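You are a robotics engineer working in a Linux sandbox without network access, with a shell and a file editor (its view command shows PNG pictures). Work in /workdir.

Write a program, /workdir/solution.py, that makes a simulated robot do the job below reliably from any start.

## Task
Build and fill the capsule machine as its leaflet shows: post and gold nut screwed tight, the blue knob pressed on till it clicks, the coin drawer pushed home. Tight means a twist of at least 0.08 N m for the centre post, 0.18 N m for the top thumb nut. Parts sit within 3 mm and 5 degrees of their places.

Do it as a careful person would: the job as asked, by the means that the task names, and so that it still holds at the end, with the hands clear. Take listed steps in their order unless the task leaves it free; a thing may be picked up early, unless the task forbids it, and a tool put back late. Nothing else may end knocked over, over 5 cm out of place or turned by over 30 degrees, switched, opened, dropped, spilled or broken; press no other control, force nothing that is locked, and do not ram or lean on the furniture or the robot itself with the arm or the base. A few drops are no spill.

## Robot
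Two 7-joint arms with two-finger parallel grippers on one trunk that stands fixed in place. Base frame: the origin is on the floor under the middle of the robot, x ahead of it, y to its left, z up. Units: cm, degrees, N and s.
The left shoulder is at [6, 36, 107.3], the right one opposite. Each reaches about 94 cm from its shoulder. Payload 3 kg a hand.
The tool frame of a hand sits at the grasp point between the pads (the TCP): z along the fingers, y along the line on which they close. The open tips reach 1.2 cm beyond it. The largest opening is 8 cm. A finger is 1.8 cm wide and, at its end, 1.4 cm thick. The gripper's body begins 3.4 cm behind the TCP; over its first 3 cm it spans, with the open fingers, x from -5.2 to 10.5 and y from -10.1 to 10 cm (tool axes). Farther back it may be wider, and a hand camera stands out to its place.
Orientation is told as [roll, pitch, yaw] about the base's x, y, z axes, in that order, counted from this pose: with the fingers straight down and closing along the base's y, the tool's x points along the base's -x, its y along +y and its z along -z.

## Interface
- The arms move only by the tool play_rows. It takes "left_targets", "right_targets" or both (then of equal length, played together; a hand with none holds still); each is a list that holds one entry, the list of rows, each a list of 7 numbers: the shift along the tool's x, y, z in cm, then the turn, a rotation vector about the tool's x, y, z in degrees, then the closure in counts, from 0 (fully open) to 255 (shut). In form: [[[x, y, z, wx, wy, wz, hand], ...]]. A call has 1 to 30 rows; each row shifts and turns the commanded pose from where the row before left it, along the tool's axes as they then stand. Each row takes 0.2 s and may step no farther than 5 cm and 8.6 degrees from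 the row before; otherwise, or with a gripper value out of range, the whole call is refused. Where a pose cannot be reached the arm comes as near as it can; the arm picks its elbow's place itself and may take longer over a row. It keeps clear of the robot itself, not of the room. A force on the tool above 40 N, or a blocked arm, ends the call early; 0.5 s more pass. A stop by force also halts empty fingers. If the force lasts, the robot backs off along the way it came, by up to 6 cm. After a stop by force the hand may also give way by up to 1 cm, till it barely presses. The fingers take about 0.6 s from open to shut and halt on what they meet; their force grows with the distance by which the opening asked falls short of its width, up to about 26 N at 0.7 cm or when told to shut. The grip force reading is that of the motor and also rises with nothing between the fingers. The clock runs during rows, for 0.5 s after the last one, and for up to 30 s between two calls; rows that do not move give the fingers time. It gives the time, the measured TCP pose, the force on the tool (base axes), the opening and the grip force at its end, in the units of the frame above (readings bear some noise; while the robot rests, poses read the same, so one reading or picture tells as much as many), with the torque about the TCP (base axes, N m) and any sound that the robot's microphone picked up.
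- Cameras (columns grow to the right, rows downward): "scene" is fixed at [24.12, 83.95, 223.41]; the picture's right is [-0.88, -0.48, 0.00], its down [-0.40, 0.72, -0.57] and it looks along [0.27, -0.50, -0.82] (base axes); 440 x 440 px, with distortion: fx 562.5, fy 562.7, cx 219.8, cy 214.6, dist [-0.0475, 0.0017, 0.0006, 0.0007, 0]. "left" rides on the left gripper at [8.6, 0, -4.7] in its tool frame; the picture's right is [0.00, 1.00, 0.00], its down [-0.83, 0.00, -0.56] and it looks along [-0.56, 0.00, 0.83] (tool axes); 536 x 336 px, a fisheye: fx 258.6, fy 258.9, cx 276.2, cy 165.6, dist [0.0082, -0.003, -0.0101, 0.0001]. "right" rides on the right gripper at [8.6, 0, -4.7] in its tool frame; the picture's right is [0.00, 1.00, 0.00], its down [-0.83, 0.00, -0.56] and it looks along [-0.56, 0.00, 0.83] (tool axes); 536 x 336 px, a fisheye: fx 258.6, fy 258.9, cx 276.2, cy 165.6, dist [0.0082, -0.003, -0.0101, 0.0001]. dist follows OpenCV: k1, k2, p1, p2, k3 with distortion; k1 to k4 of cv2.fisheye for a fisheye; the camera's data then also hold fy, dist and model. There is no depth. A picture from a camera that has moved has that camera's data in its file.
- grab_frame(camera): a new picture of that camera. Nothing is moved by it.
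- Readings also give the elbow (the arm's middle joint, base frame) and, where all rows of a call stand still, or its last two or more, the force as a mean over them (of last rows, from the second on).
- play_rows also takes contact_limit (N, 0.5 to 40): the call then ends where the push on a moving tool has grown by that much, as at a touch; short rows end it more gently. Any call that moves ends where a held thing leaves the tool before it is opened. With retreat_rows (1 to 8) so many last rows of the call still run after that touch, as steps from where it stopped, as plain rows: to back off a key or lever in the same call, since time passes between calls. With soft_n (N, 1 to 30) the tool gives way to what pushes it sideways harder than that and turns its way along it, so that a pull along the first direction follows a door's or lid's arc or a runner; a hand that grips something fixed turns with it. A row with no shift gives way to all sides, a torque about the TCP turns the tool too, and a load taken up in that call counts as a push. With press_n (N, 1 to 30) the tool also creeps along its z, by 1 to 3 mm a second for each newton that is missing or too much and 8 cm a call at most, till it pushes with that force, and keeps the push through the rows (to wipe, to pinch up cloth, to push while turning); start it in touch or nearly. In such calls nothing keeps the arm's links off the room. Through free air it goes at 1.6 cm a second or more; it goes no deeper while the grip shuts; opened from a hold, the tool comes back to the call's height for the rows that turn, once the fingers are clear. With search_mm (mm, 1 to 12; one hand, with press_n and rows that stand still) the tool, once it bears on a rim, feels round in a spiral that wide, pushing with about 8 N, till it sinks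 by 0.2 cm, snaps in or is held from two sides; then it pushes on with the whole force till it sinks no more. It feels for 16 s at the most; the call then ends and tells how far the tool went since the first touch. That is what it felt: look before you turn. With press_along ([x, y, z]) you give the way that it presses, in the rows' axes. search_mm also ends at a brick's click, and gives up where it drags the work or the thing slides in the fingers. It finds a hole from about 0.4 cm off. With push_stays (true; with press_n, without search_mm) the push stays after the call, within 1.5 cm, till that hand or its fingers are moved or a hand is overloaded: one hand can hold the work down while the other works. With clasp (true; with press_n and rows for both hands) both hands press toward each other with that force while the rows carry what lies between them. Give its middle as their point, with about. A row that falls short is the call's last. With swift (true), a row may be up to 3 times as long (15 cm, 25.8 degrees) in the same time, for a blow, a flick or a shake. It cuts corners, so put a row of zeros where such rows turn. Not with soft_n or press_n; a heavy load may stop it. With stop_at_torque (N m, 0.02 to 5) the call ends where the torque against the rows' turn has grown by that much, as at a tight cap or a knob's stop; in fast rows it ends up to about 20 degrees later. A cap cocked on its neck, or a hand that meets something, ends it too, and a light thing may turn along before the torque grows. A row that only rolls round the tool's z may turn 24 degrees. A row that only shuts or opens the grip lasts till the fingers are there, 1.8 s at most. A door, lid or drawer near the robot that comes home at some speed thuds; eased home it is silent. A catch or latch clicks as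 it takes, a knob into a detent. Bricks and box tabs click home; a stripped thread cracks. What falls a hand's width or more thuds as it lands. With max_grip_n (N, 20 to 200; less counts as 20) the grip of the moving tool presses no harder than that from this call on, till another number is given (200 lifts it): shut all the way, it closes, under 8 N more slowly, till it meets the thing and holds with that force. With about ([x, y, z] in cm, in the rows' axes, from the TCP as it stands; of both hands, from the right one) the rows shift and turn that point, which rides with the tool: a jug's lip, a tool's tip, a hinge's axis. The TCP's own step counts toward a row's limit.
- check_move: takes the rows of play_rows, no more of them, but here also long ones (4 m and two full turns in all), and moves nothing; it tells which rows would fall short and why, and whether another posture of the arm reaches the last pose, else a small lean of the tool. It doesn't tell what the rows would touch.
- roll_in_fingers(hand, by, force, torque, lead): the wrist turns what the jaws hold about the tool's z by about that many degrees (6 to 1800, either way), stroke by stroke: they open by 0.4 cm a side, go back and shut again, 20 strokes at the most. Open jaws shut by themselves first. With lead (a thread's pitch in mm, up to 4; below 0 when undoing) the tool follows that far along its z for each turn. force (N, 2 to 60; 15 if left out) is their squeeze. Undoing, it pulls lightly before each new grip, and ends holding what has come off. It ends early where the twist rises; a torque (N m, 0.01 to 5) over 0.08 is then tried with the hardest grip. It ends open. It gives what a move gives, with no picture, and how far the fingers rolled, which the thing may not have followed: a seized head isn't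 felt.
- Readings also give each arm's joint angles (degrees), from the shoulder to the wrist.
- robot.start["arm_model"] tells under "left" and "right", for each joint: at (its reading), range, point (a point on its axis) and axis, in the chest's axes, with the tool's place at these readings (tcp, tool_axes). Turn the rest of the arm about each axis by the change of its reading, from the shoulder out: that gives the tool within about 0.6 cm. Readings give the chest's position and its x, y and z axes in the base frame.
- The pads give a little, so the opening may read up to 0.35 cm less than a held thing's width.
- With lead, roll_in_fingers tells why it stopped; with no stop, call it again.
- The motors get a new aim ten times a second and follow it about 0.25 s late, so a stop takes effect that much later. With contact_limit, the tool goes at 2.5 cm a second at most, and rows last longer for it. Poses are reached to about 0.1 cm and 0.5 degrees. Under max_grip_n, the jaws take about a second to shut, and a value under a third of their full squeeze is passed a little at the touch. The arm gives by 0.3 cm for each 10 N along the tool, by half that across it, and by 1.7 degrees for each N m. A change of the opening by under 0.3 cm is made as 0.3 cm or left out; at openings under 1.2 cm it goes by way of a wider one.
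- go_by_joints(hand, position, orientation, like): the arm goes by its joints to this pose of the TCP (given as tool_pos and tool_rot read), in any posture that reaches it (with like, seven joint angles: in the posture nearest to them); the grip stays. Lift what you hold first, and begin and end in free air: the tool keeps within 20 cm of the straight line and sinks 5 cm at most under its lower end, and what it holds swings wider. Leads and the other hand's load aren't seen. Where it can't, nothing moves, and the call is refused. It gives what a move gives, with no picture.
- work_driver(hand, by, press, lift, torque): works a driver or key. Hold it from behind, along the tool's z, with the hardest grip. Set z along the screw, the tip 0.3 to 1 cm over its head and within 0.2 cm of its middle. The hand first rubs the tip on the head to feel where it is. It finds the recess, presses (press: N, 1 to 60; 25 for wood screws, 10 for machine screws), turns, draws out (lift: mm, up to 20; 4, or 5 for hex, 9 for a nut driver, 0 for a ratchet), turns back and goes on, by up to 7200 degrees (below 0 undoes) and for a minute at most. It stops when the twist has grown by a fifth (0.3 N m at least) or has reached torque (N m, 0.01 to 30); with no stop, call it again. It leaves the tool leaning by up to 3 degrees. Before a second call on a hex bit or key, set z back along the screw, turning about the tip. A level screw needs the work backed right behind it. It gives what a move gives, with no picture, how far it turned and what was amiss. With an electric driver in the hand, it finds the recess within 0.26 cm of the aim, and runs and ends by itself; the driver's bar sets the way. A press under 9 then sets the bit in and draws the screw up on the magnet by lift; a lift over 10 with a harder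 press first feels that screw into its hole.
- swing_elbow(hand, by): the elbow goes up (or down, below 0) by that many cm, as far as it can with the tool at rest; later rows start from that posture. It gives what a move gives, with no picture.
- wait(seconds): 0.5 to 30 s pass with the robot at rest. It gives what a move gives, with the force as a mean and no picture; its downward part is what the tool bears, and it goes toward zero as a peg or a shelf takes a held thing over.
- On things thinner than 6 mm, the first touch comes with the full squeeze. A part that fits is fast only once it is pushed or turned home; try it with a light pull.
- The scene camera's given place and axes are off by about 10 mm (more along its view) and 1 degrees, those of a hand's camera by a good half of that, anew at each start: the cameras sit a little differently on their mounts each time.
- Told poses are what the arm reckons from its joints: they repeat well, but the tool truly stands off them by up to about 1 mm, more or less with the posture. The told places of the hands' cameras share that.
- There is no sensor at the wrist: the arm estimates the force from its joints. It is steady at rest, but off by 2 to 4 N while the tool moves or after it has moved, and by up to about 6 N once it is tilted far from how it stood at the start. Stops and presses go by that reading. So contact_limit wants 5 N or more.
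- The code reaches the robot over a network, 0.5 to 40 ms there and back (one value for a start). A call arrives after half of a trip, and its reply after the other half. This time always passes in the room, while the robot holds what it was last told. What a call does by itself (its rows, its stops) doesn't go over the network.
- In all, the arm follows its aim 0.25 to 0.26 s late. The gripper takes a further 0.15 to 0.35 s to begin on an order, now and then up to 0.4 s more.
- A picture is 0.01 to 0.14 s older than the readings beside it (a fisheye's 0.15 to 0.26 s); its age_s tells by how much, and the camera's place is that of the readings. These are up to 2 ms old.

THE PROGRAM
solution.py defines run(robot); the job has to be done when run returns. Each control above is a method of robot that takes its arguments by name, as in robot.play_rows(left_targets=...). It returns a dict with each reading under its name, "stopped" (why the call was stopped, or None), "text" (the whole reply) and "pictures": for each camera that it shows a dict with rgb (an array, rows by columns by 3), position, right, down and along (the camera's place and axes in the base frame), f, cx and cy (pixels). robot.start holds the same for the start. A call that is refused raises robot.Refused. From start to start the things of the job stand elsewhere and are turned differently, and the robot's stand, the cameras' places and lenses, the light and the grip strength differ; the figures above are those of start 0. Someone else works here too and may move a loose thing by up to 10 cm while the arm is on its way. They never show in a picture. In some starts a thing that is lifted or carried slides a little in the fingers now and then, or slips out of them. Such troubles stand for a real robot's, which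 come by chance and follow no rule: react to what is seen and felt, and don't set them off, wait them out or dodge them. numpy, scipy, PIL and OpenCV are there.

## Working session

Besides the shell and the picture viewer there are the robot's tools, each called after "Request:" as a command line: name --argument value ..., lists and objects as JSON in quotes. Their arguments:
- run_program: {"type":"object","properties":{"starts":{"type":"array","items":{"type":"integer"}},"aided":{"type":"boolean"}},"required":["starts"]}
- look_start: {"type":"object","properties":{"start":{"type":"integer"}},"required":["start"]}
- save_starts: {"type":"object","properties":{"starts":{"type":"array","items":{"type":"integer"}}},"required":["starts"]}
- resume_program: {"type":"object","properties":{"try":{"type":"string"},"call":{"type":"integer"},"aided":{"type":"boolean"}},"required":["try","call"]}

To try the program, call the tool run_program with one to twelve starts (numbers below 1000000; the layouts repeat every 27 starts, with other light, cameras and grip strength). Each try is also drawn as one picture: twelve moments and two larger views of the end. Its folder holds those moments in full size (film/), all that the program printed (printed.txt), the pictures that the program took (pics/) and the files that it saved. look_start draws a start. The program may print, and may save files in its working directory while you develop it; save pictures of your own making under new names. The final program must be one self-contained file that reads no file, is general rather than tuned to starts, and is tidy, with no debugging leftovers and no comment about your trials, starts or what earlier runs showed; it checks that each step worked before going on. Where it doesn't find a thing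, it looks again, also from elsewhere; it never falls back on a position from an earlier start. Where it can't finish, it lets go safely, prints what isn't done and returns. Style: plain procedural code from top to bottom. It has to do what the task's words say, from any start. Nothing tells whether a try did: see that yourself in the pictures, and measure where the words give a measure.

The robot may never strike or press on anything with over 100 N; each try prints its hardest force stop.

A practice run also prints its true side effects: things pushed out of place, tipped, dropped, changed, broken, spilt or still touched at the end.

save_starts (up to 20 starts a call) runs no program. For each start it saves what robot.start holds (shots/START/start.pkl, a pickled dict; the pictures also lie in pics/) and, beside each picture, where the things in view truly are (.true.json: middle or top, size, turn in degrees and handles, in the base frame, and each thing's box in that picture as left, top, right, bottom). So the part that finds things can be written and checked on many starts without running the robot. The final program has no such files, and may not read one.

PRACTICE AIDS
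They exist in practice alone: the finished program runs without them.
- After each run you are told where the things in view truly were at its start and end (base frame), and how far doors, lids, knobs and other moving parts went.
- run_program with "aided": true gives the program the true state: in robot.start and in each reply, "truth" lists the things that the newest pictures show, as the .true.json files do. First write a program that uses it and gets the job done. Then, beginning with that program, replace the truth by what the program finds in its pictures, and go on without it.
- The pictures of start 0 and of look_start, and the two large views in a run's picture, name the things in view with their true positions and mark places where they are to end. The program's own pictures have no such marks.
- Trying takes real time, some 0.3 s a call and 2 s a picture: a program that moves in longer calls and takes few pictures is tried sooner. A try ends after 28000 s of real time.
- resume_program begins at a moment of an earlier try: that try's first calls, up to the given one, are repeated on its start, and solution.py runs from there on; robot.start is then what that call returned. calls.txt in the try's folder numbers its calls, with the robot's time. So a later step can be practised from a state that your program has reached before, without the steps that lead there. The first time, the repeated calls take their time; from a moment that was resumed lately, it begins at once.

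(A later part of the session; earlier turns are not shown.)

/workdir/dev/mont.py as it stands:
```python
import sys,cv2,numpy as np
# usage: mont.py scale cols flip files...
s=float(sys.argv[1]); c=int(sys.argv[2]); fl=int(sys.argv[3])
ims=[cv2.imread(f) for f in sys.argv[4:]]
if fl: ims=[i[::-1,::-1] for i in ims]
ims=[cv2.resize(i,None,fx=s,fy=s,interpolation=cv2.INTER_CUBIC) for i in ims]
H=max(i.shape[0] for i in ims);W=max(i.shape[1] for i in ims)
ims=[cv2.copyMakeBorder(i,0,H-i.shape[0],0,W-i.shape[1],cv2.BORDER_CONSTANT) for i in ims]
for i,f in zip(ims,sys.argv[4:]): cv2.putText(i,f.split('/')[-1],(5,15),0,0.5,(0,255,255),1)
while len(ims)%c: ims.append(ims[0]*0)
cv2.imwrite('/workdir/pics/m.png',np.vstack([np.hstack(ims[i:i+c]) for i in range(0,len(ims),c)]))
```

Request:
run_program --starts '[1,2,3,4,5,6,7,8,9,10,11,12]' --aided true

```text
start 1: the program ran to its end; ended at 62 s after 50 calls; force stops 0; side effects: none; picture: runs/015_start1/film.png
truly, at the start (base frame, cm): capsule machine base middle [76.9, -5.3, 78.8], turned -93.0 degrees; capsule wheel middle [66.3, 12.9, 75.2], turned -83.0 degrees; ring capsule middle [59.2, -11.2, 75.7], turned 80.0 degrees; ring capsule middle [72.7, -18.4, 75.7], turned 158.0 degrees; ring capsule middle [72.9, -26.2, 75.7], turned 95.0 degrees; ring capsule middle [63.0, -21.8, 75.7], turned 152.0 degrees; hopper tube middle [83.7, 20.9, 77.6], turned -66.0 degrees; hopper lid middle [83.3, -22.1, 75.9], turned -103.0 degrees; coin drawer middle [67.1, 27.3, 74.9], turned -86.0 degrees; centre post middle [77.5, 34.2, 78.9], turned -123.0 degrees; top thumb nut middle [81.5, 9.0, 74.9], turned -74.0 degrees; turn knob middle [60.9, 34.9, 74.9], turned -81.0 degrees; tall wire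 hoop middle [79.0, 42.6, 80.3], turned 0.0 degrees; post holder middle [77.5, 34.2, 75.0], turned -123.0 degrees; low wire hoop middle [79.0, 46.1, 78.5], turned 0.0 degrees
truly, at the end (base frame, cm): capsule machine base middle [76.9, -5.3, 78.8], turned -93.0 degrees; capsule wheel middle [66.3, 12.9, 75.2], turned -83.0 degrees; ring capsule middle [59.2, -11.2, 75.7], turned 80.0 degrees; ring capsule middle [72.7, -18.4, 75.7], turned 158.0 degrees; ring capsule middle [72.9, -26.2, 75.7], turned 95.0 degrees; ring capsule middle [63.0, -21.8, 75.7], turned 152.0 degrees; hopper tube middle [83.7, 20.9, 77.6], turned -66.0 degrees; hopper lid middle [83.3, -22.1, 75.9], turned -103.0 degrees; coin drawer middle [67.1, 27.3, 74.9], turned -86.0 degrees; centre post middle [77.5, 34.2, 78.9], turned -123.0 degrees; top thumb nut middle [81.5, 9.0, 74.9], turned -74.0 degrees; turn knob middle [60.9, 34.9, 74.9], turned -81.0 degrees; tall wire hoop middle [79.0, 42.6, 80.3], turned 0.0 degrees; low wire hoop middle [79.0, 46.1, 78.5], turned 0.0 degrees; tall wire hoop middle [79.0, 50.2, 80.3], turned 0.0 degrees; post holder middle [77.5, 34.2, 75.0], turned -123.0 degrees
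wall 1798311228.4150612 1798311305.2114053 62.4

start 2: the program ran to its end; ended at 60 s after 50 calls; force stops 0; side effects: none; picture: runs/015_start2/film.png
truly, at the start (base frame, cm): capsule machine base middle [75.6, -5.3, 78.8], turned -85.0 degrees; capsule wheel middle [69.8, 12.1, 75.2], turned -72.0 degrees; ring capsule middle [68.2, -18.4, 75.7], turned 124.0 degrees; ring capsule middle [71.9, -23.9, 75.7], turned 176.0 degrees; ring capsule middle [59.4, -18.9, 75.7], turned 140.0 degrees; ring capsule middle [65.3, -27.0, 75.7], turned -154.0 degrees; hopper tube middle [82.7, 20.6, 77.6], turned -90.0 degrees; hopper lid middle [81.7, -22.6, 75.9], turned -97.0 degrees; coin drawer middle [69.3, 23.7, 74.9], turned -86.0 degrees; centre post middle [77.0, 33.5, 78.9], turned -61.0 degrees; top thumb nut middle [83.5, 8.7, 74.9], turned -80.0 degrees; turn knob middle [58.5, 32.7, 74.9], turned -103.0 degrees; post holder middle [77.0, 33.5, 75.0], turned -61.0 degrees; tall wire hoop middle [79.0, 42.6, 80.3], turned 0.0 degrees; low wire hoop middle [79.0, 46.1, 78.5], turned 0.0 degrees; tall wire hoop middle [79.0, 50.2, 80.3], turned 0.0 degrees
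truly, at the end (base frame, cm): capsule machine base middle [75.6, -5.3, 78.8], turned -85.0 degrees; capsule wheel middle [69.8, 12.1, 75.2], turned -72.0 degrees; ring capsule middle [68.2, -18.4, 75.7], turned 124.0 degrees; ring capsule middle [71.9, -23.9, 75.7], turned 176.0 degrees; ring capsule middle [59.4, -18.9, 75.7], turned 140.0 degrees; ring capsule middle [65.3, -27.0, 75.7], turned -154.0 degrees; hopper tube middle [82.7, 20.6, 77.6], turned -90.0 degrees; hopper lid middle [81.7, -22.6, 75.9], turned -97.0 degrees; coin drawer middle [69.3, 23.7, 74.9], turned -86.0 degrees; centre post middle [77.0, 33.5, 78.9], turned -61.0 degrees; top thumb nut middle [83.5, 8.7, 74.9], turned -80.0 degrees; turn knob middle [58.5, 32.7, 74.9], turned -103.0 degrees; tall wire hoop middle [79.0, 42.6, 80.3], turned 0.0 degrees; low wire hoop middle [79.0, 46.1, 78.5], turned 0.0 degrees; tall wire hoop middle [79.0, 50.2, 80.3], turned 0.0 degrees; post holder middle [77.0, 33.5, 75.0], turned -61.0 degrees
wall 1798311169.1439133 1798311256.2017019 60.4

start 3: the program ran to its end; ended at 60 s after 50 calls; force stops 0; side effects: none; picture: runs/015_start3/film.png
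truly, at the start (base frame, cm): capsule machine base middle [73.3, -5.1, 78.8], turned -90.0 degrees; capsule wheel middle [69.3, 12.0, 75.2], turned -86.0 degrees; ring capsule middle [69.4, -18.1, 75.7], turned 102.0 degrees; ring capsule middle [70.3, -25.3, 75.7], turned 171.0 degrees; ring capsule middle [58.6, -14.1, 75.7], turned 141.0 degrees; ring capsule middle [64.0, -19.3, 75.7], turned -178.0 degrees; hopper tube middle [84.8, 20.6, 77.6], turned -112.0 degrees; hopper lid middle [81.7, -22.3, 75.9], turned -92.0 degrees; coin drawer middle [69.3, 23.5, 74.9], turned -107.0 degrees; centre post middle [88.9, 33.4, 78.9], turned -68.0 degrees; top thumb nut middle [89.5, 8.3, 74.9], turned -117.0 degrees; turn knob middle [72.9, 32.7, 74.9], turned -112.0 degrees; tall wire hoop middle [79.0, 42.6, 80.3], turned 0.0 degrees; low wire hoop middle [79.0, 46.1, 78.5], turned 0.0 degrees; tall wire hoop middle [79.0, 50.2, 80.3], turned 0.0 degrees; hoop block middle [79.0, 48.0, 75.0], turned -90.0 degrees
truly, at the end (base frame, cm): capsule machine base middle [73.3, -5.1, 78.8], turned -90.0 degrees; capsule wheel middle [69.3, 12.0, 75.2], turned -86.0 degrees; ring capsule middle [69.4, -18.1, 75.7], turned 102.0 degrees; ring capsule middle [70.3, -25.3, 75.7], turned 171.0 degrees; ring capsule middle [58.6, -14.1, 75.7], turned 141.0 degrees; ring capsule middle [64.0, -19.3, 75.7], turned -178.0 degrees; hopper tube middle [84.8, 20.6, 77.6], turned -112.0 degrees; hopper lid middle [81.7, -22.3, 75.9], turned -92.0 degrees; coin drawer middle [69.3, 23.5, 74.9], turned -107.0 degrees; centre post middle [88.9, 33.4, 78.9], turned -68.0 degrees; top thumb nut middle [89.5, 8.3, 74.9], turned -117.0 degrees; turn knob middle [72.9, 32.7, 74.9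], turned -112.0 degrees; tall wire hoop middle [79.0, 42.6, 80.3], turned 0.0 degrees; low wire hoop middle [79.0, 46.1, 78.5], turned 0.0 degrees; tall wire hoop middle [79.0, 50.2, 80.3], turned 0.0 degrees; hoop block middle [79.0, 48.0, 75.0], turned -90.0 degrees
wall 1798311199.2198896 1798311282.4248948 59.6

start 4: the program ran to its end; ended at 59 s after 50 calls; force stops 0; side effects: none; picture: runs/015_start4/film.png
truly, at the start (base frame, cm): capsule machine base middle [75.3, -6.0, 78.8], turned -94.0 degrees; capsule wheel middle [70.5, 9.7, 75.2], turned -89.0 degrees; ring capsule middle [70.4, -18.9, 75.7], turned 90.0 degrees; ring capsule middle [57.8, -14.1, 75.7], turned 175.0 degrees; ring capsule middle [64.4, -18.6, 75.7], turned 118.0 degrees; ring capsule middle [71.4, -26.3, 75.7], turned 164.0 degrees; hopper tube middle [82.5, 20.1, 77.6], turned -87.0 degrees; hopper lid middle [81.9, -22.4, 75.9], turned -80.0 degrees; coin drawer middle [60.9, 25.5, 74.9], turned -92.0 degrees; centre post middle [77.9, 33.3, 78.9], turned -104.0 degrees; top thumb nut middle [81.4, 5.9, 74.9], turned -65.0 degrees; turn knob middle [72.5, 23.1, 74.9], turned -60.0 degrees; tall wire hoop middle [79.0, 42.6, 80.3], turned 0.0 degrees; post holder middle [77.9, 33.3, 75.0], turned -104.0 degrees; low wire hoop middle [79.0, 46.1, 78.5], turned 0.0 degrees; tall wire hoop middle [79.0, 50.2, 80.3], turned 0.0 degrees
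truly, at the end (base frame, cm): capsule machine base middle [75.3, -6.0, 78.8], turned -94.0 degrees; capsule wheel middle [70.5, 9.7, 75.2], turned -89.0 degrees; ring capsule middle [70.4, -18.9, 75.7], turned 90.0 degrees; ring capsule middle [57.8, -14.1, 75.7], turned 175.0 degrees; ring capsule middle [64.4, -18.6, 75.7], turned 118.0 degrees; ring capsule middle [71.4, -26.3, 75.7], turned 164.0 degrees; hopper tube middle [82.5, 20.1, 77.6], turned -87.0 degrees; hopper lid middle [81.9, -22.4, 75.9], turned -80.0 degrees; coin drawer middle [60.9, 25.5, 74.9], turned -92.0 degrees; centre post middle [77.9, 33.3, 78.9], turned -104.0 degrees; top thumb nut middle [81.4, 5.9, 74.9], turned -65.0 degrees; turn knob middle [72.5, 23.1, 74.9], turned -60.0 degrees; tall wire hoop middle [79.0, 42.6, 80.3], turned 0.0 degrees; low wire hoop middle [79.0, 46.1, 78.5], turned 0.0 degrees; tall wire hoop middle [79.0, 50.2, 80.3], turned 0.0 degrees; post holder middle [77.9, 33.3, 75.0], turned -104.0 degrees
wall 1798311231.641505 1798311303.3529477 59.3

start 5: the program ran to its end; ended at 61 s after 50 calls; force stops 0; side effects: none; picture: runs/015_start5/film.png
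truly, at the start (base frame, cm): capsule machine base middle [73.1, -6.1, 78.8], turned -99.0 degrees; capsule wheel middle [66.0, 12.0, 75.2], turned -88.0 degrees; ring capsule middle [68.1, -18.2, 75.7], turned 117.0 degrees; ring capsule middle [68.3, -27.0, 75.7], turned -174.0 degrees; ring capsule middle [58.9, -16.8, 75.7], turned 108.0 degrees; ring capsule middle [60.6, -25.1, 75.7], turned -168.0 degrees; hopper tube middle [85.1, 21.1, 77.6], turned -105.0 degrees; hopper lid middle [79.8, -24.4, 75.9], turned -90.0 degrees; coin drawer middle [68.3, 26.8, 74.9], turned -79.0 degrees; centre post middle [82.7, 34.3, 78.9], turned -103.0 degrees; top thumb nut middle [87.5, 9.6, 74.9], turned -114.0 degrees; turn knob middle [60.2, 22.1, 74.9], turned -81.0 degrees; tall wire hoop middle [79.0, 42.6, 80.3], turned 0.0 degrees; low wire hoop middle [79.0, 46.1, 78.5], turned 0.0 degrees; tall wire hoop middle [79.0, 50.2, 80.3], turned 0.0 degrees; post holder middle [82.7, 34.3, 75.0], turned -103.0 degrees
truly, at the end (base frame, cm): capsule machine base middle [73.1, -6.1, 78.8], turned -99.0 degrees; capsule wheel middle [66.0, 12.0, 75.2], turned -88.0 degrees; ring capsule middle [68.1, -18.2, 75.7], turned 117.0 degrees; ring capsule middle [68.3, -27.0, 75.7], turned -174.0 degrees; ring capsule middle [58.9, -16.8, 75.7], turned 108.0 degrees; ring capsule middle [60.6, -25.1, 75.7], turned -168.0 degrees; hopper tube middle [85.1, 21.1, 77.6], turned -105.0 degrees; hopper lid middle [79.8, -24.4, 75.9], turned -90.0 degrees; coin drawer middle [68.3, 26.8, 74.9], turned -79.0 degrees; centre post middle [82.7, 34.3, 78.9], turned -103.0 degrees; top thumb nut middle [87.5, 9.6, 74.9], turned -114.0 degrees; turn knob middle [60.2, 22.1,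 74.9], turned -81.0 degrees; tall wire hoop middle [79.0, 42.6, 80.3], turned 0.0 degrees; low wire hoop middle [79.0, 46.1, 78.5], turned 0.0 degrees; tall wire hoop middle [79.0, 50.2, 80.3], turned 0.0 degrees; hoop block middle [79.0, 48.0, 75.0], turned -90.0 degrees
wall 1798311200.3169453 1798311282.3648996 60.7

start 6: the program ran to its end; ended at 60 s after 50 calls; force stops 0; side effects: none; picture: runs/015_start6/film.png
truly, at the start (base frame, cm): capsule machine base middle [72.8, -6.4, 78.8], turned -97.0 degrees; capsule wheel middle [68.0, 10.7, 75.2], turned -71.0 degrees; ring capsule middle [70.1, -19.0, 75.7], turned 117.0 degrees; ring capsule middle [70.0, -27.1, 75.7], turned 165.0 degrees; ring capsule middle [62.8, -17.9, 75.7], turned 99.0 degrees; ring capsule middle [58.3, -23.6, 75.7], turned 144.0 degrees; hopper tube middle [78.8, 23.0, 77.6], turned -89.0 degrees; hopper lid middle [80.9, -22.8, 75.9], turned -81.0 degrees; coin drawer middle [60.3, 25.2, 74.9], turned -95.0 degrees; centre post middle [79.2, 33.3, 78.9], turned -91.0 degrees; top thumb nut middle [84.8, 8.5, 74.9], turned -82.0 degrees; turn knob middle [63.0, 33.8, 74.9], turned -109.0 degrees; tall wire hoop middle [79.0, 42.6, 80.3], turned 0.0 degrees; post holder middle [79.2, 33.3, 75.0], turned -91.0 degrees; low wire hoop middle [79.0, 46.1, 78.5], turned 0.0 degrees; tall wire hoop middle [79.0, 50.2, 80.3], turned 0.0 degrees
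truly, at the end (base frame, cm): capsule machine base middle [72.8, -6.4, 78.8], turned -97.0 degrees; capsule wheel middle [68.0, 10.7, 75.2], turned -71.0 degrees; ring capsule middle [70.1, -19.0, 75.7], turned 117.0 degrees; ring capsule middle [70.0, -27.1, 75.7], turned 165.0 degrees; ring capsule middle [62.8, -17.9, 75.7], turned 99.0 degrees; ring capsule middle [58.3, -23.6, 75.7], turned 144.0 degrees; hopper tube middle [78.8, 23.0, 77.6], turned -89.0 degrees; hopper lid middle [80.9, -22.8, 75.9], turned -81.0 degrees; coin drawer middle [60.3, 25.2, 74.9], turned -95.0 degrees; centre post middle [79.2, 33.3, 78.9], turned -91.0 degrees; top thumb nut middle [84.8, 8.5, 74.9], turned -82.0 degrees; turn knob middle [63.0, 33.8, 74.9], turned -109.0 degrees; tall wire hoop middle [79.0, 42.6, 80.3], turned 0.0 degrees; low wire hoop middle [79.0, 46.1, 78.5], turned 0.0 degrees; tall wire hoop middle [79.0, 50.2, 80.3], turned 0.0 degrees; post holder middle [79.2, 33.3, 75.0], turned -91.0 degrees
wall 1798311169.1112223 1798311257.8630812 60.4

start 7: the program ran to its end; ended at 59 s after 50 calls; force stops 0; side effects: none; picture: runs/015_start7/film.png
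truly, at the start (base frame, cm): capsule machine base middle [73.5, -6.2, 78.8], turned -87.0 degrees; capsule wheel middle [66.2, 12.0, 75.2], turned -52.0 degrees; ring capsule middle [69.2, -16.9, 75.7], turned 122.0 degrees; ring capsule middle [70.0, -26.7, 75.7], turned 160.0 degrees; ring capsule middle [59.4, -7.2, 75.7], turned 99.0 degrees; ring capsule middle [59.6, -27.5, 75.7], turned 175.0 degrees; hopper tube middle [80.0, 22.5, 77.6], turned -90.0 degrees; hopper lid middle [80.0, -23.6, 75.9], turned -84.0 degrees; coin drawer middle [66.5, 25.2, 74.9], turned -113.0 degrees; centre post middle [90.2, 29.7, 78.9], turned -75.0 degrees; top thumb nut middle [84.5, 6.5, 74.9], turned -88.0 degrees; turn knob middle [69.7, 37.4, 74.9], turned -111.0 degrees; tall wire hoop middle [79.0, 42.6, 80.3], turned 0.0 degrees; low wire hoop middle [79.0, 46.1, 78.5], turned 0.0 degrees; tall wire hoop middle [79.0, 50.2, 80.3], turned 0.0 degrees; hoop block middle [79.0, 48.0, 75.0], turned -90.0 degrees
truly, at the end (base frame, cm): capsule machine base middle [73.5, -6.2, 78.8], turned -87.0 degrees; capsule wheel middle [66.2, 12.0, 75.2], turned -52.0 degrees; ring capsule middle [69.2, -16.9, 75.7], turned 122.0 degrees; ring capsule middle [70.0, -26.7, 75.7], turned 160.0 degrees; ring capsule middle [59.4, -7.2, 75.7], turned 99.0 degrees; ring capsule middle [59.6, -27.5, 75.7], turned 175.0 degrees; hopper tube middle [80.0, 22.5, 77.6], turned -90.0 degrees; hopper lid middle [80.0, -23.6, 75.9], turned -84.0 degrees; coin drawer middle [66.5, 25.2, 74.9], turned -113.0 degrees; centre post middle [90.2, 29.7, 78.9], turned -75.0 degrees; top thumb nut middle [84.5, 6.5, 74.9], turned -88.0 degrees; turn knob middle [69.7, 37.4, 74.9], turned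 -111.0 degrees; tall wire hoop middle [79.0, 42.6, 80.3], turned 0.0 degrees; low wire hoop middle [79.0, 46.1, 78.5], turned 0.0 degrees; tall wire hoop middle [79.0, 50.2, 80.3], turned 0.0 degrees; hoop block middle [79.0, 48.0, 75.0], turned -90.0 degrees
wall 1798311169.114263 1798311255.4397035 59.4

start 8: the program ran to its end; ended at 59 s after 50 calls; force stops 0; side effects: none; picture: runs/015_start8/film.png
truly, at the start (base frame, cm): capsule machine base middle [74.4, -5.6, 78.8], turned -82.0 degrees; capsule wheel middle [66.7, 12.2, 75.2], turned -79.0 degrees; ring capsule middle [59.2, -10.3, 75.7], turned 88.0 degrees; ring capsule middle [73.5, -19.2, 75.7], turned 155.0 degrees; ring capsule middle [68.3, -20.9, 75.7], turned 95.0 degrees; ring capsule middle [58.8, -15.4, 75.7], turned -161.0 degrees; hopper tube middle [83.1, 19.3, 77.6], turned -88.0 degrees; hopper lid middle [84.5, -23.1, 75.9], turned -93.0 degrees; coin drawer middle [69.6, 26.8, 74.9], turned -90.0 degrees; centre post middle [81.5, 34.2, 78.9], turned -109.0 degrees; top thumb nut middle [84.0, 6.0, 74.9], turned -69.0 degrees; turn knob middle [69.3, 35.4, 74.9], turned -79.0 degrees; tall wire hoop middle [79.0, 42.6, 80.3], turned 0.0 degrees
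truly, at the end (base frame, cm): capsule machine base middle [74.4, -5.6, 78.8], turned -82.0 degrees; capsule wheel middle [66.7, 12.2, 75.2], turned -79.0 degrees; ring capsule middle [59.2, -10.3, 75.7], turned 88.0 degrees; ring capsule middle [73.5, -19.2, 75.7], turned 155.0 degrees; ring capsule middle [68.3, -20.9, 75.7], turned 95.0 degrees; ring capsule middle [58.8, -15.4, 75.7], turned -161.0 degrees; hopper tube middle [83.1, 19.3, 77.6], turned -88.0 degrees; hopper lid middle [84.5, -23.1, 75.9], turned -93.0 degrees; coin drawer middle [69.6, 26.8, 74.9], turned -90.0 degrees; centre post middle [81.5, 34.2, 78.9], turned -109.0 degrees; top thumb nut middle [84.0, 6.0, 74.9], turned -69.0 degrees; turn knob middle [69.3, 35.4, 74.9], turned -79.0 degrees; tall wire hoop middle [79.0, 42.6, 80.3], turned 0.0 degrees; low wire hoop middle [79.0, 46.1, 78.5], turned 0.0 degrees; tall wire hoop middle [79.0, 50.2, 80.3], turned 0.0 degrees; hoop block middle [79.0, 48.0, 75.0], turned -90.0 degrees
wall 1798311169.1454246 1798311254.9215717 59.3

start 9: the program ran to its end; ended at 61 s after 50 calls; force stops 0; side effects: none; picture: runs/015_start9/film.png
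truly, at the start (base frame, cm): capsule machine base middle [72.2, -4.7, 78.8], turned -92.0 degrees; capsule wheel middle [69.6, 11.3, 75.2], turned -70.0 degrees; ring capsule middle [75.4, -18.9, 75.7], turned 112.0 degrees; ring capsule middle [70.2, -17.8, 75.7], turned 166.0 degrees; ring capsule middle [61.8, -15.7, 75.7], turned 144.0 degrees; ring capsule middle [68.9, -25.4, 75.7], turned -162.0 degrees; hopper tube middle [84.5, 25.1, 77.6], turned -83.0 degrees; hopper lid middle [88.9, -20.4, 75.9], turned -86.0 degrees; coin drawer middle [65.5, 25.7, 74.9], turned -79.0 degrees; centre post middle [90.5, 36.6, 78.9], turned -98.0 degrees; top thumb nut middle [80.6, 8.1, 74.9], turned -69.0 degrees; turn knob middle [71.0, 34.4, 74.9], turned -101.0 degrees; tall wire hoop middle [79.0, 42.6, 80.3], turned 0.0 degrees; low wire hoop middle [79.0, 46.1, 78.5], turned 0.0 degrees; tall wire hoop middle [79.0, 50.2, 80.3], turned 0.0 degrees
truly, at the end (base frame, cm): capsule machine base middle [72.2, -4.7, 78.8], turned -92.0 degrees; capsule wheel middle [69.6, 11.3, 75.2], turned -70.0 degrees; ring capsule middle [75.4, -18.9, 75.7], turned 112.0 degrees; ring capsule middle [70.2, -17.8, 75.7], turned 166.0 degrees; ring capsule middle [61.8, -15.7, 75.7], turned 144.0 degrees; ring capsule middle [68.9, -25.4, 75.7], turned -162.0 degrees; hopper tube middle [84.5, 25.1, 77.6], turned -83.0 degrees; hopper lid middle [88.9, -20.4, 75.9], turned -86.0 degrees; coin drawer middle [65.5, 25.7, 74.9], turned -79.0 degrees; centre post middle [90.5, 36.6, 78.9], turned -98.0 degrees; top thumb nut middle [80.6, 8.1, 74.9], turned -69.0 degrees; turn knob middle [71.0, 34.4, 74.9], turned -101.0 degrees; tall wire hoop middle [79.0, 42.6, 80.3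], turned 0.0 degrees; low wire hoop middle [79.0, 46.1, 78.5], turned 0.0 degrees; tall wire hoop middle [79.0, 50.2, 80.3], turned 0.0 degrees; hoop block middle [79.0, 48.0, 75.0], turned -90.0 degrees
wall 1798311199.9750867 1798311282.2639961 61.2

start 10: the program ran to its end; ended at 60 s after 50 calls; force stops 0; side effects: none; picture: runs/015_start10/film.png
truly, at the start (base frame, cm): capsule machine base middle [77.6, -6.3, 78.8], turned -82.0 degrees; capsule wheel middle [68.0, 9.3, 75.2], turned -90.0 degrees; ring capsule middle [63.2, -8.3, 75.7], turned 131.0 degrees; ring capsule middle [70.3, -18.8, 75.7], turned -157.0 degrees; ring capsule middle [60.4, -13.7, 75.7], turned 83.0 degrees; ring capsule middle [60.7, -20.6, 75.7], turned -153.0 degrees; hopper tube middle [80.5, 23.9, 77.6], turned -90.0 degrees; hopper lid middle [81.3, -24.0, 75.9], turned -93.0 degrees; coin drawer middle [60.8, 21.1, 74.9], turned -93.0 degrees; centre post middle [83.6, 34.1, 78.9], turned -76.0 degrees; top thumb nut middle [84.0, 11.7, 74.9], turned -74.0 degrees; turn knob middle [70.4, 26.7, 74.9], turned -105.0 degrees; tall wire hoop middle [79.0, 42.6, 80.3], turned 0.0 degrees
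truly, at the end (base frame, cm): capsule machine base middle [77.6, -6.3, 78.8], turned -82.0 degrees; capsule wheel middle [68.0, 9.3, 75.2], turned -90.0 degrees; ring capsule middle [63.2, -8.3, 75.7], turned 131.0 degrees; ring capsule middle [70.3, -18.8, 75.7], turned -157.0 degrees; ring capsule middle [60.4, -13.7, 75.7], turned 83.0 degrees; ring capsule middle [60.7, -20.6, 75.7], turned -153.0 degrees; hopper tube middle [80.5, 23.9, 77.6], turned -90.0 degrees; hopper lid middle [81.3, -24.0, 75.9], turned -93.0 degrees; coin drawer middle [60.8, 21.1, 74.9], turned -93.0 degrees; centre post middle [83.6, 34.1, 78.9], turned -76.0 degrees; top thumb nut middle [84.0, 11.7, 74.9], turned -74.0 degrees; turn knob middle [70.4, 26.7, 74.9], turned -105.0 degrees; tall wire hoop middle [79.0, 42.6, 80.3], turned 0.0 degrees; low wire hoop middle [79.0, 46.1, 78.5], turned 0.0 degrees; tall wire hoop middle [79.0, 50.2, 80.3], turned 0.0 degrees; hoop block middle [79.0, 48.0, 75.0], turned -90.0 degrees
wall 1798311227.891476 1798311304.9300175 60.2

start 11: the program ran to its end; ended at 61 s after 50 calls; force stops 0; side effects: none; picture: runs/015_start11/film.png
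truly, at the start (base frame, cm): capsule machine base middle [74.7, -5.6, 78.8], turned -85.0 degrees; capsule wheel middle [66.8, 11.7, 75.2], turned -67.0 degrees; ring capsule middle [68.5, -18.9, 75.7], turned 83.0 degrees; ring capsule middle [68.6, -27.5, 75.7], turned -176.0 degrees; ring capsule middle [59.6, -10.2, 75.7], turned 123.0 degrees; ring capsule middle [61.3, -24.1, 75.7], turned 159.0 degrees; hopper tube middle [82.9, 23.7, 77.6], turned -92.0 degrees; hopper lid middle [84.1, -23.6, 75.9], turned -86.0 degrees; coin drawer middle [71.2, 25.9, 74.9], turned -78.0 degrees; centre post middle [85.1, 36.0, 78.9], turned -65.0 degrees; top thumb nut middle [81.6, 12.6, 74.9], turned -75.0 degrees; turn knob middle [62.9, 30.1, 74.9], turned -102.0 degrees; tall wire hoop middle [79.0, 42.6, 80.3], turned 0.0 degrees; low wire hoop middle [79.0, 46.1, 78.5], turned 0.0 degrees; tall wire hoop middle [79.0, 50.2, 80.3], turned 0.0 degrees; post holder middle [85.1, 36.0, 75.0], turned -65.0 degrees
truly, at the end (base frame, cm): capsule machine base middle [74.7, -5.6, 78.8], turned -85.0 degrees; capsule wheel middle [66.8, 11.7, 75.2], turned -67.0 degrees; ring capsule middle [68.5, -18.9, 75.7], turned 83.0 degrees; ring capsule middle [68.6, -27.5, 75.7], turned -176.0 degrees; ring capsule middle [59.6, -10.2, 75.7], turned 123.0 degrees; ring capsule middle [61.3, -24.1, 75.7], turned 159.0 degrees; hopper tube middle [82.9, 23.7, 77.6], turned -92.0 degrees; hopper lid middle [84.1, -23.6, 75.9], turned -86.0 degrees; coin drawer middle [71.2, 25.9, 74.9], turned -78.0 degrees; centre post middle [85.1, 36.0, 78.9], turned -65.0 degrees; top thumb nut middle [81.6, 12.6, 74.9], turned -75.0 degrees; turn knob middle [62.9, 30.1, 74.9], turned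 -102.0 degrees; tall wire hoop middle [79.0, 42.6, 80.3], turned 0.0 degrees; low wire hoop middle [79.0, 46.1, 78.5], turned 0.0 degrees; tall wire hoop middle [79.0, 50.2, 80.3], turned 0.0 degrees; hoop block middle [79.0, 48.0, 75.0], turned -90.0 degrees
wall 1798311230.1184433 1798311305.1276507 61.4

start 12: the program ran to its end; ended at 59 s after 50 calls; force stops 0; side effects: none; picture: runs/015_start12/film.png
truly, at the start (base frame, cm): capsule machine base middle [77.7, -5.6, 78.8], turned -82.0 degrees; capsule wheel middle [68.5, 13.0, 75.2], turned -93.0 degrees; ring capsule middle [69.5, -17.5, 75.7], turned 108.0 degrees; ring capsule middle [70.0, -23.4, 75.7], turned 163.0 degrees; ring capsule middle [63.1, -19.7, 75.7], turned 88.0 degrees; ring capsule middle [62.4, -14.0, 75.7], turned 169.0 degrees; hopper tube middle [84.3, 19.1, 77.6], turned -88.0 degrees; hopper lid middle [79.8, -22.8, 75.9], turned -86.0 degrees; coin drawer middle [66.8, 25.6, 74.9], turned -99.0 degrees; centre post middle [81.5, 32.3, 78.9], turned -88.0 degrees; top thumb nut middle [88.9, 6.9, 74.9], turned -95.0 degrees; turn knob middle [68.8, 35.0, 74.9], turned -78.0 degrees; tall wire hoop middle [79.0, 42.6, 80.3], turned 0.0 degrees
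truly, at the end (base frame, cm): capsule machine base middle [77.7, -5.6, 78.8], turned -82.0 degrees; capsule wheel middle [68.5, 13.0, 75.2], turned -93.0 degrees; ring capsule middle [69.5, -17.5, 75.7], turned 108.0 degrees; ring capsule middle [70.0, -23.4, 75.7], turned 163.0 degrees; ring capsule middle [63.1, -19.7, 75.7], turned 88.0 degrees; ring capsule middle [62.4, -14.0, 75.7], turned 169.0 degrees; hopper tube middle [84.3, 19.1, 77.6], turned -88.0 degrees; hopper lid middle [79.8, -22.8, 75.9], turned -86.0 degrees; coin drawer middle [66.8, 25.6, 74.9], turned -99.0 degrees; centre post middle [81.5, 32.3, 78.9], turned -88.0 degrees; top thumb nut middle [88.9, 6.9, 74.9], turned -95.0 degrees; turn knob middle [68.8, 35.0, 74.9], turned -78.0 degrees; tall wire hoop middle [79.0, 42.6, 80.3], turned 0.0 degrees; low wire hoop middle [79.0, 46.1, 78.5], turned 0.0 degrees; tall wire hoop middle [79.0, 50.2, 80.3], turned 0.0 degrees; hoop block middle [79.0, 48.0, 75.0], turned -90.0 degrees
wall 1798311200.1475756 1798311277.8295212 59.0
```

```bash
cd /workdir; ls runs; cat runs/*_start{1,2,3,4,5,6,7,8,9,10,11,12}/printed.txt | head -40
```

```text
002_start0
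003_start0
004_start0
005_start0
006_start0
007_start0
008_start0
009_start0
010_start0
011_start0
012_start0
013_start0
014_start0
015_start1
015_start10
015_start11
015_start12
015_start2
015_start3
015_start4
015_start5
015_start6
015_start7
015_start8
015_start9
wall 1798311228.4150612 1798311305.2114053 62.4
wall 1798311169.1439133 1798311256.2017019 60.4
wall 1798311199.2198896 1798311282.4248948 59.6
wall 1798311231.641505 1798311303.3529477 59.3
wall 1798311200.3169453 1798311282.3648996 60.7
wall 1798311169.1112223 1798311257.8630812 60.4
wall 1798311169.114263 1798311255.4397035 59.4
wall 1798311169.1454246 1798311254.9215717 59.3
wall 1798311199.9750867 1798311282.2639961 61.2
wall 1798311227.891476 1798311304.9300175 60.2
wall 1798311230.1184433 1798311305.1276507 61.4
wall 1798311200.1475756 1798311277.8295212 59.0
```

```bash
cd /workdir; python dev/mont.py 0.75 4 1 runs/015_start4/r?.png runs/015_start4/l?.png
```

```text
(no output)
```

View /workdir/pics/m.png

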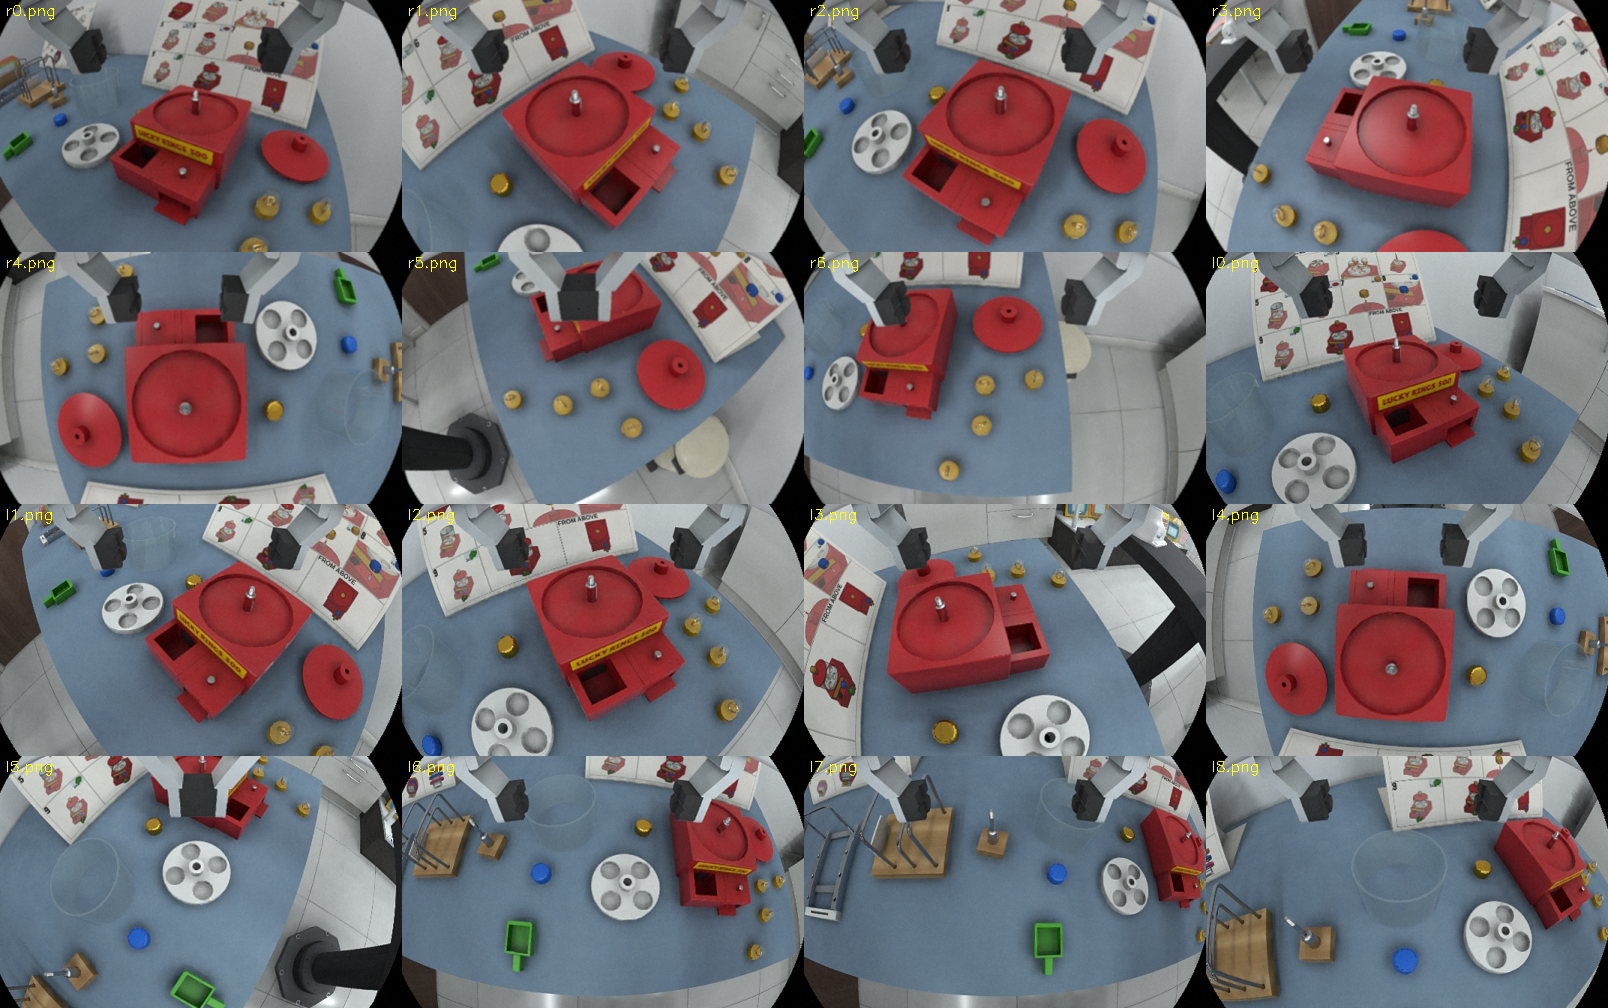

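```bash
cd /workdir; ls runs/006_start0/*.png runs/008_start0/*.png | tr '\n' ' '; python dev/mont.py 0.75 4 1 runs/014_start0/t[1-5].png runs/014_start0/d?.png runs/014_start0/n[1-5].png runs/008_start0/p[12].png
```

```text
runs/006_start0/b0.png runs/006_start0/b1.png runs/006_start0/c0a.png runs/006_start0/c0b.png runs/006_start0/c1a.png runs/006_start0/c1b.png runs/006_start0/c2a.png runs/006_start0/c2b.png runs/006_start0/c3a.png runs/006_start0/c3b.png runs/006_start0/end.png runs/006_start0/film.png runs/006_start0/w0.png runs/006_start0/w1.png runs/006_start0/w2.png runs/006_start0/w3.png runs/006_start0/w4.png runs/008_start0/b0.png runs/008_start0/film.png runs/008_start0/p0.png runs/008_start0/p1.png runs/008_start0/p2.png runs/008_start0/p3.png runs/008_start0/s0.png runs/008_start0/s1.png runs/008_start0/s2.png runs/008_start0/s3.png runs/008_start0/s4.png 
```

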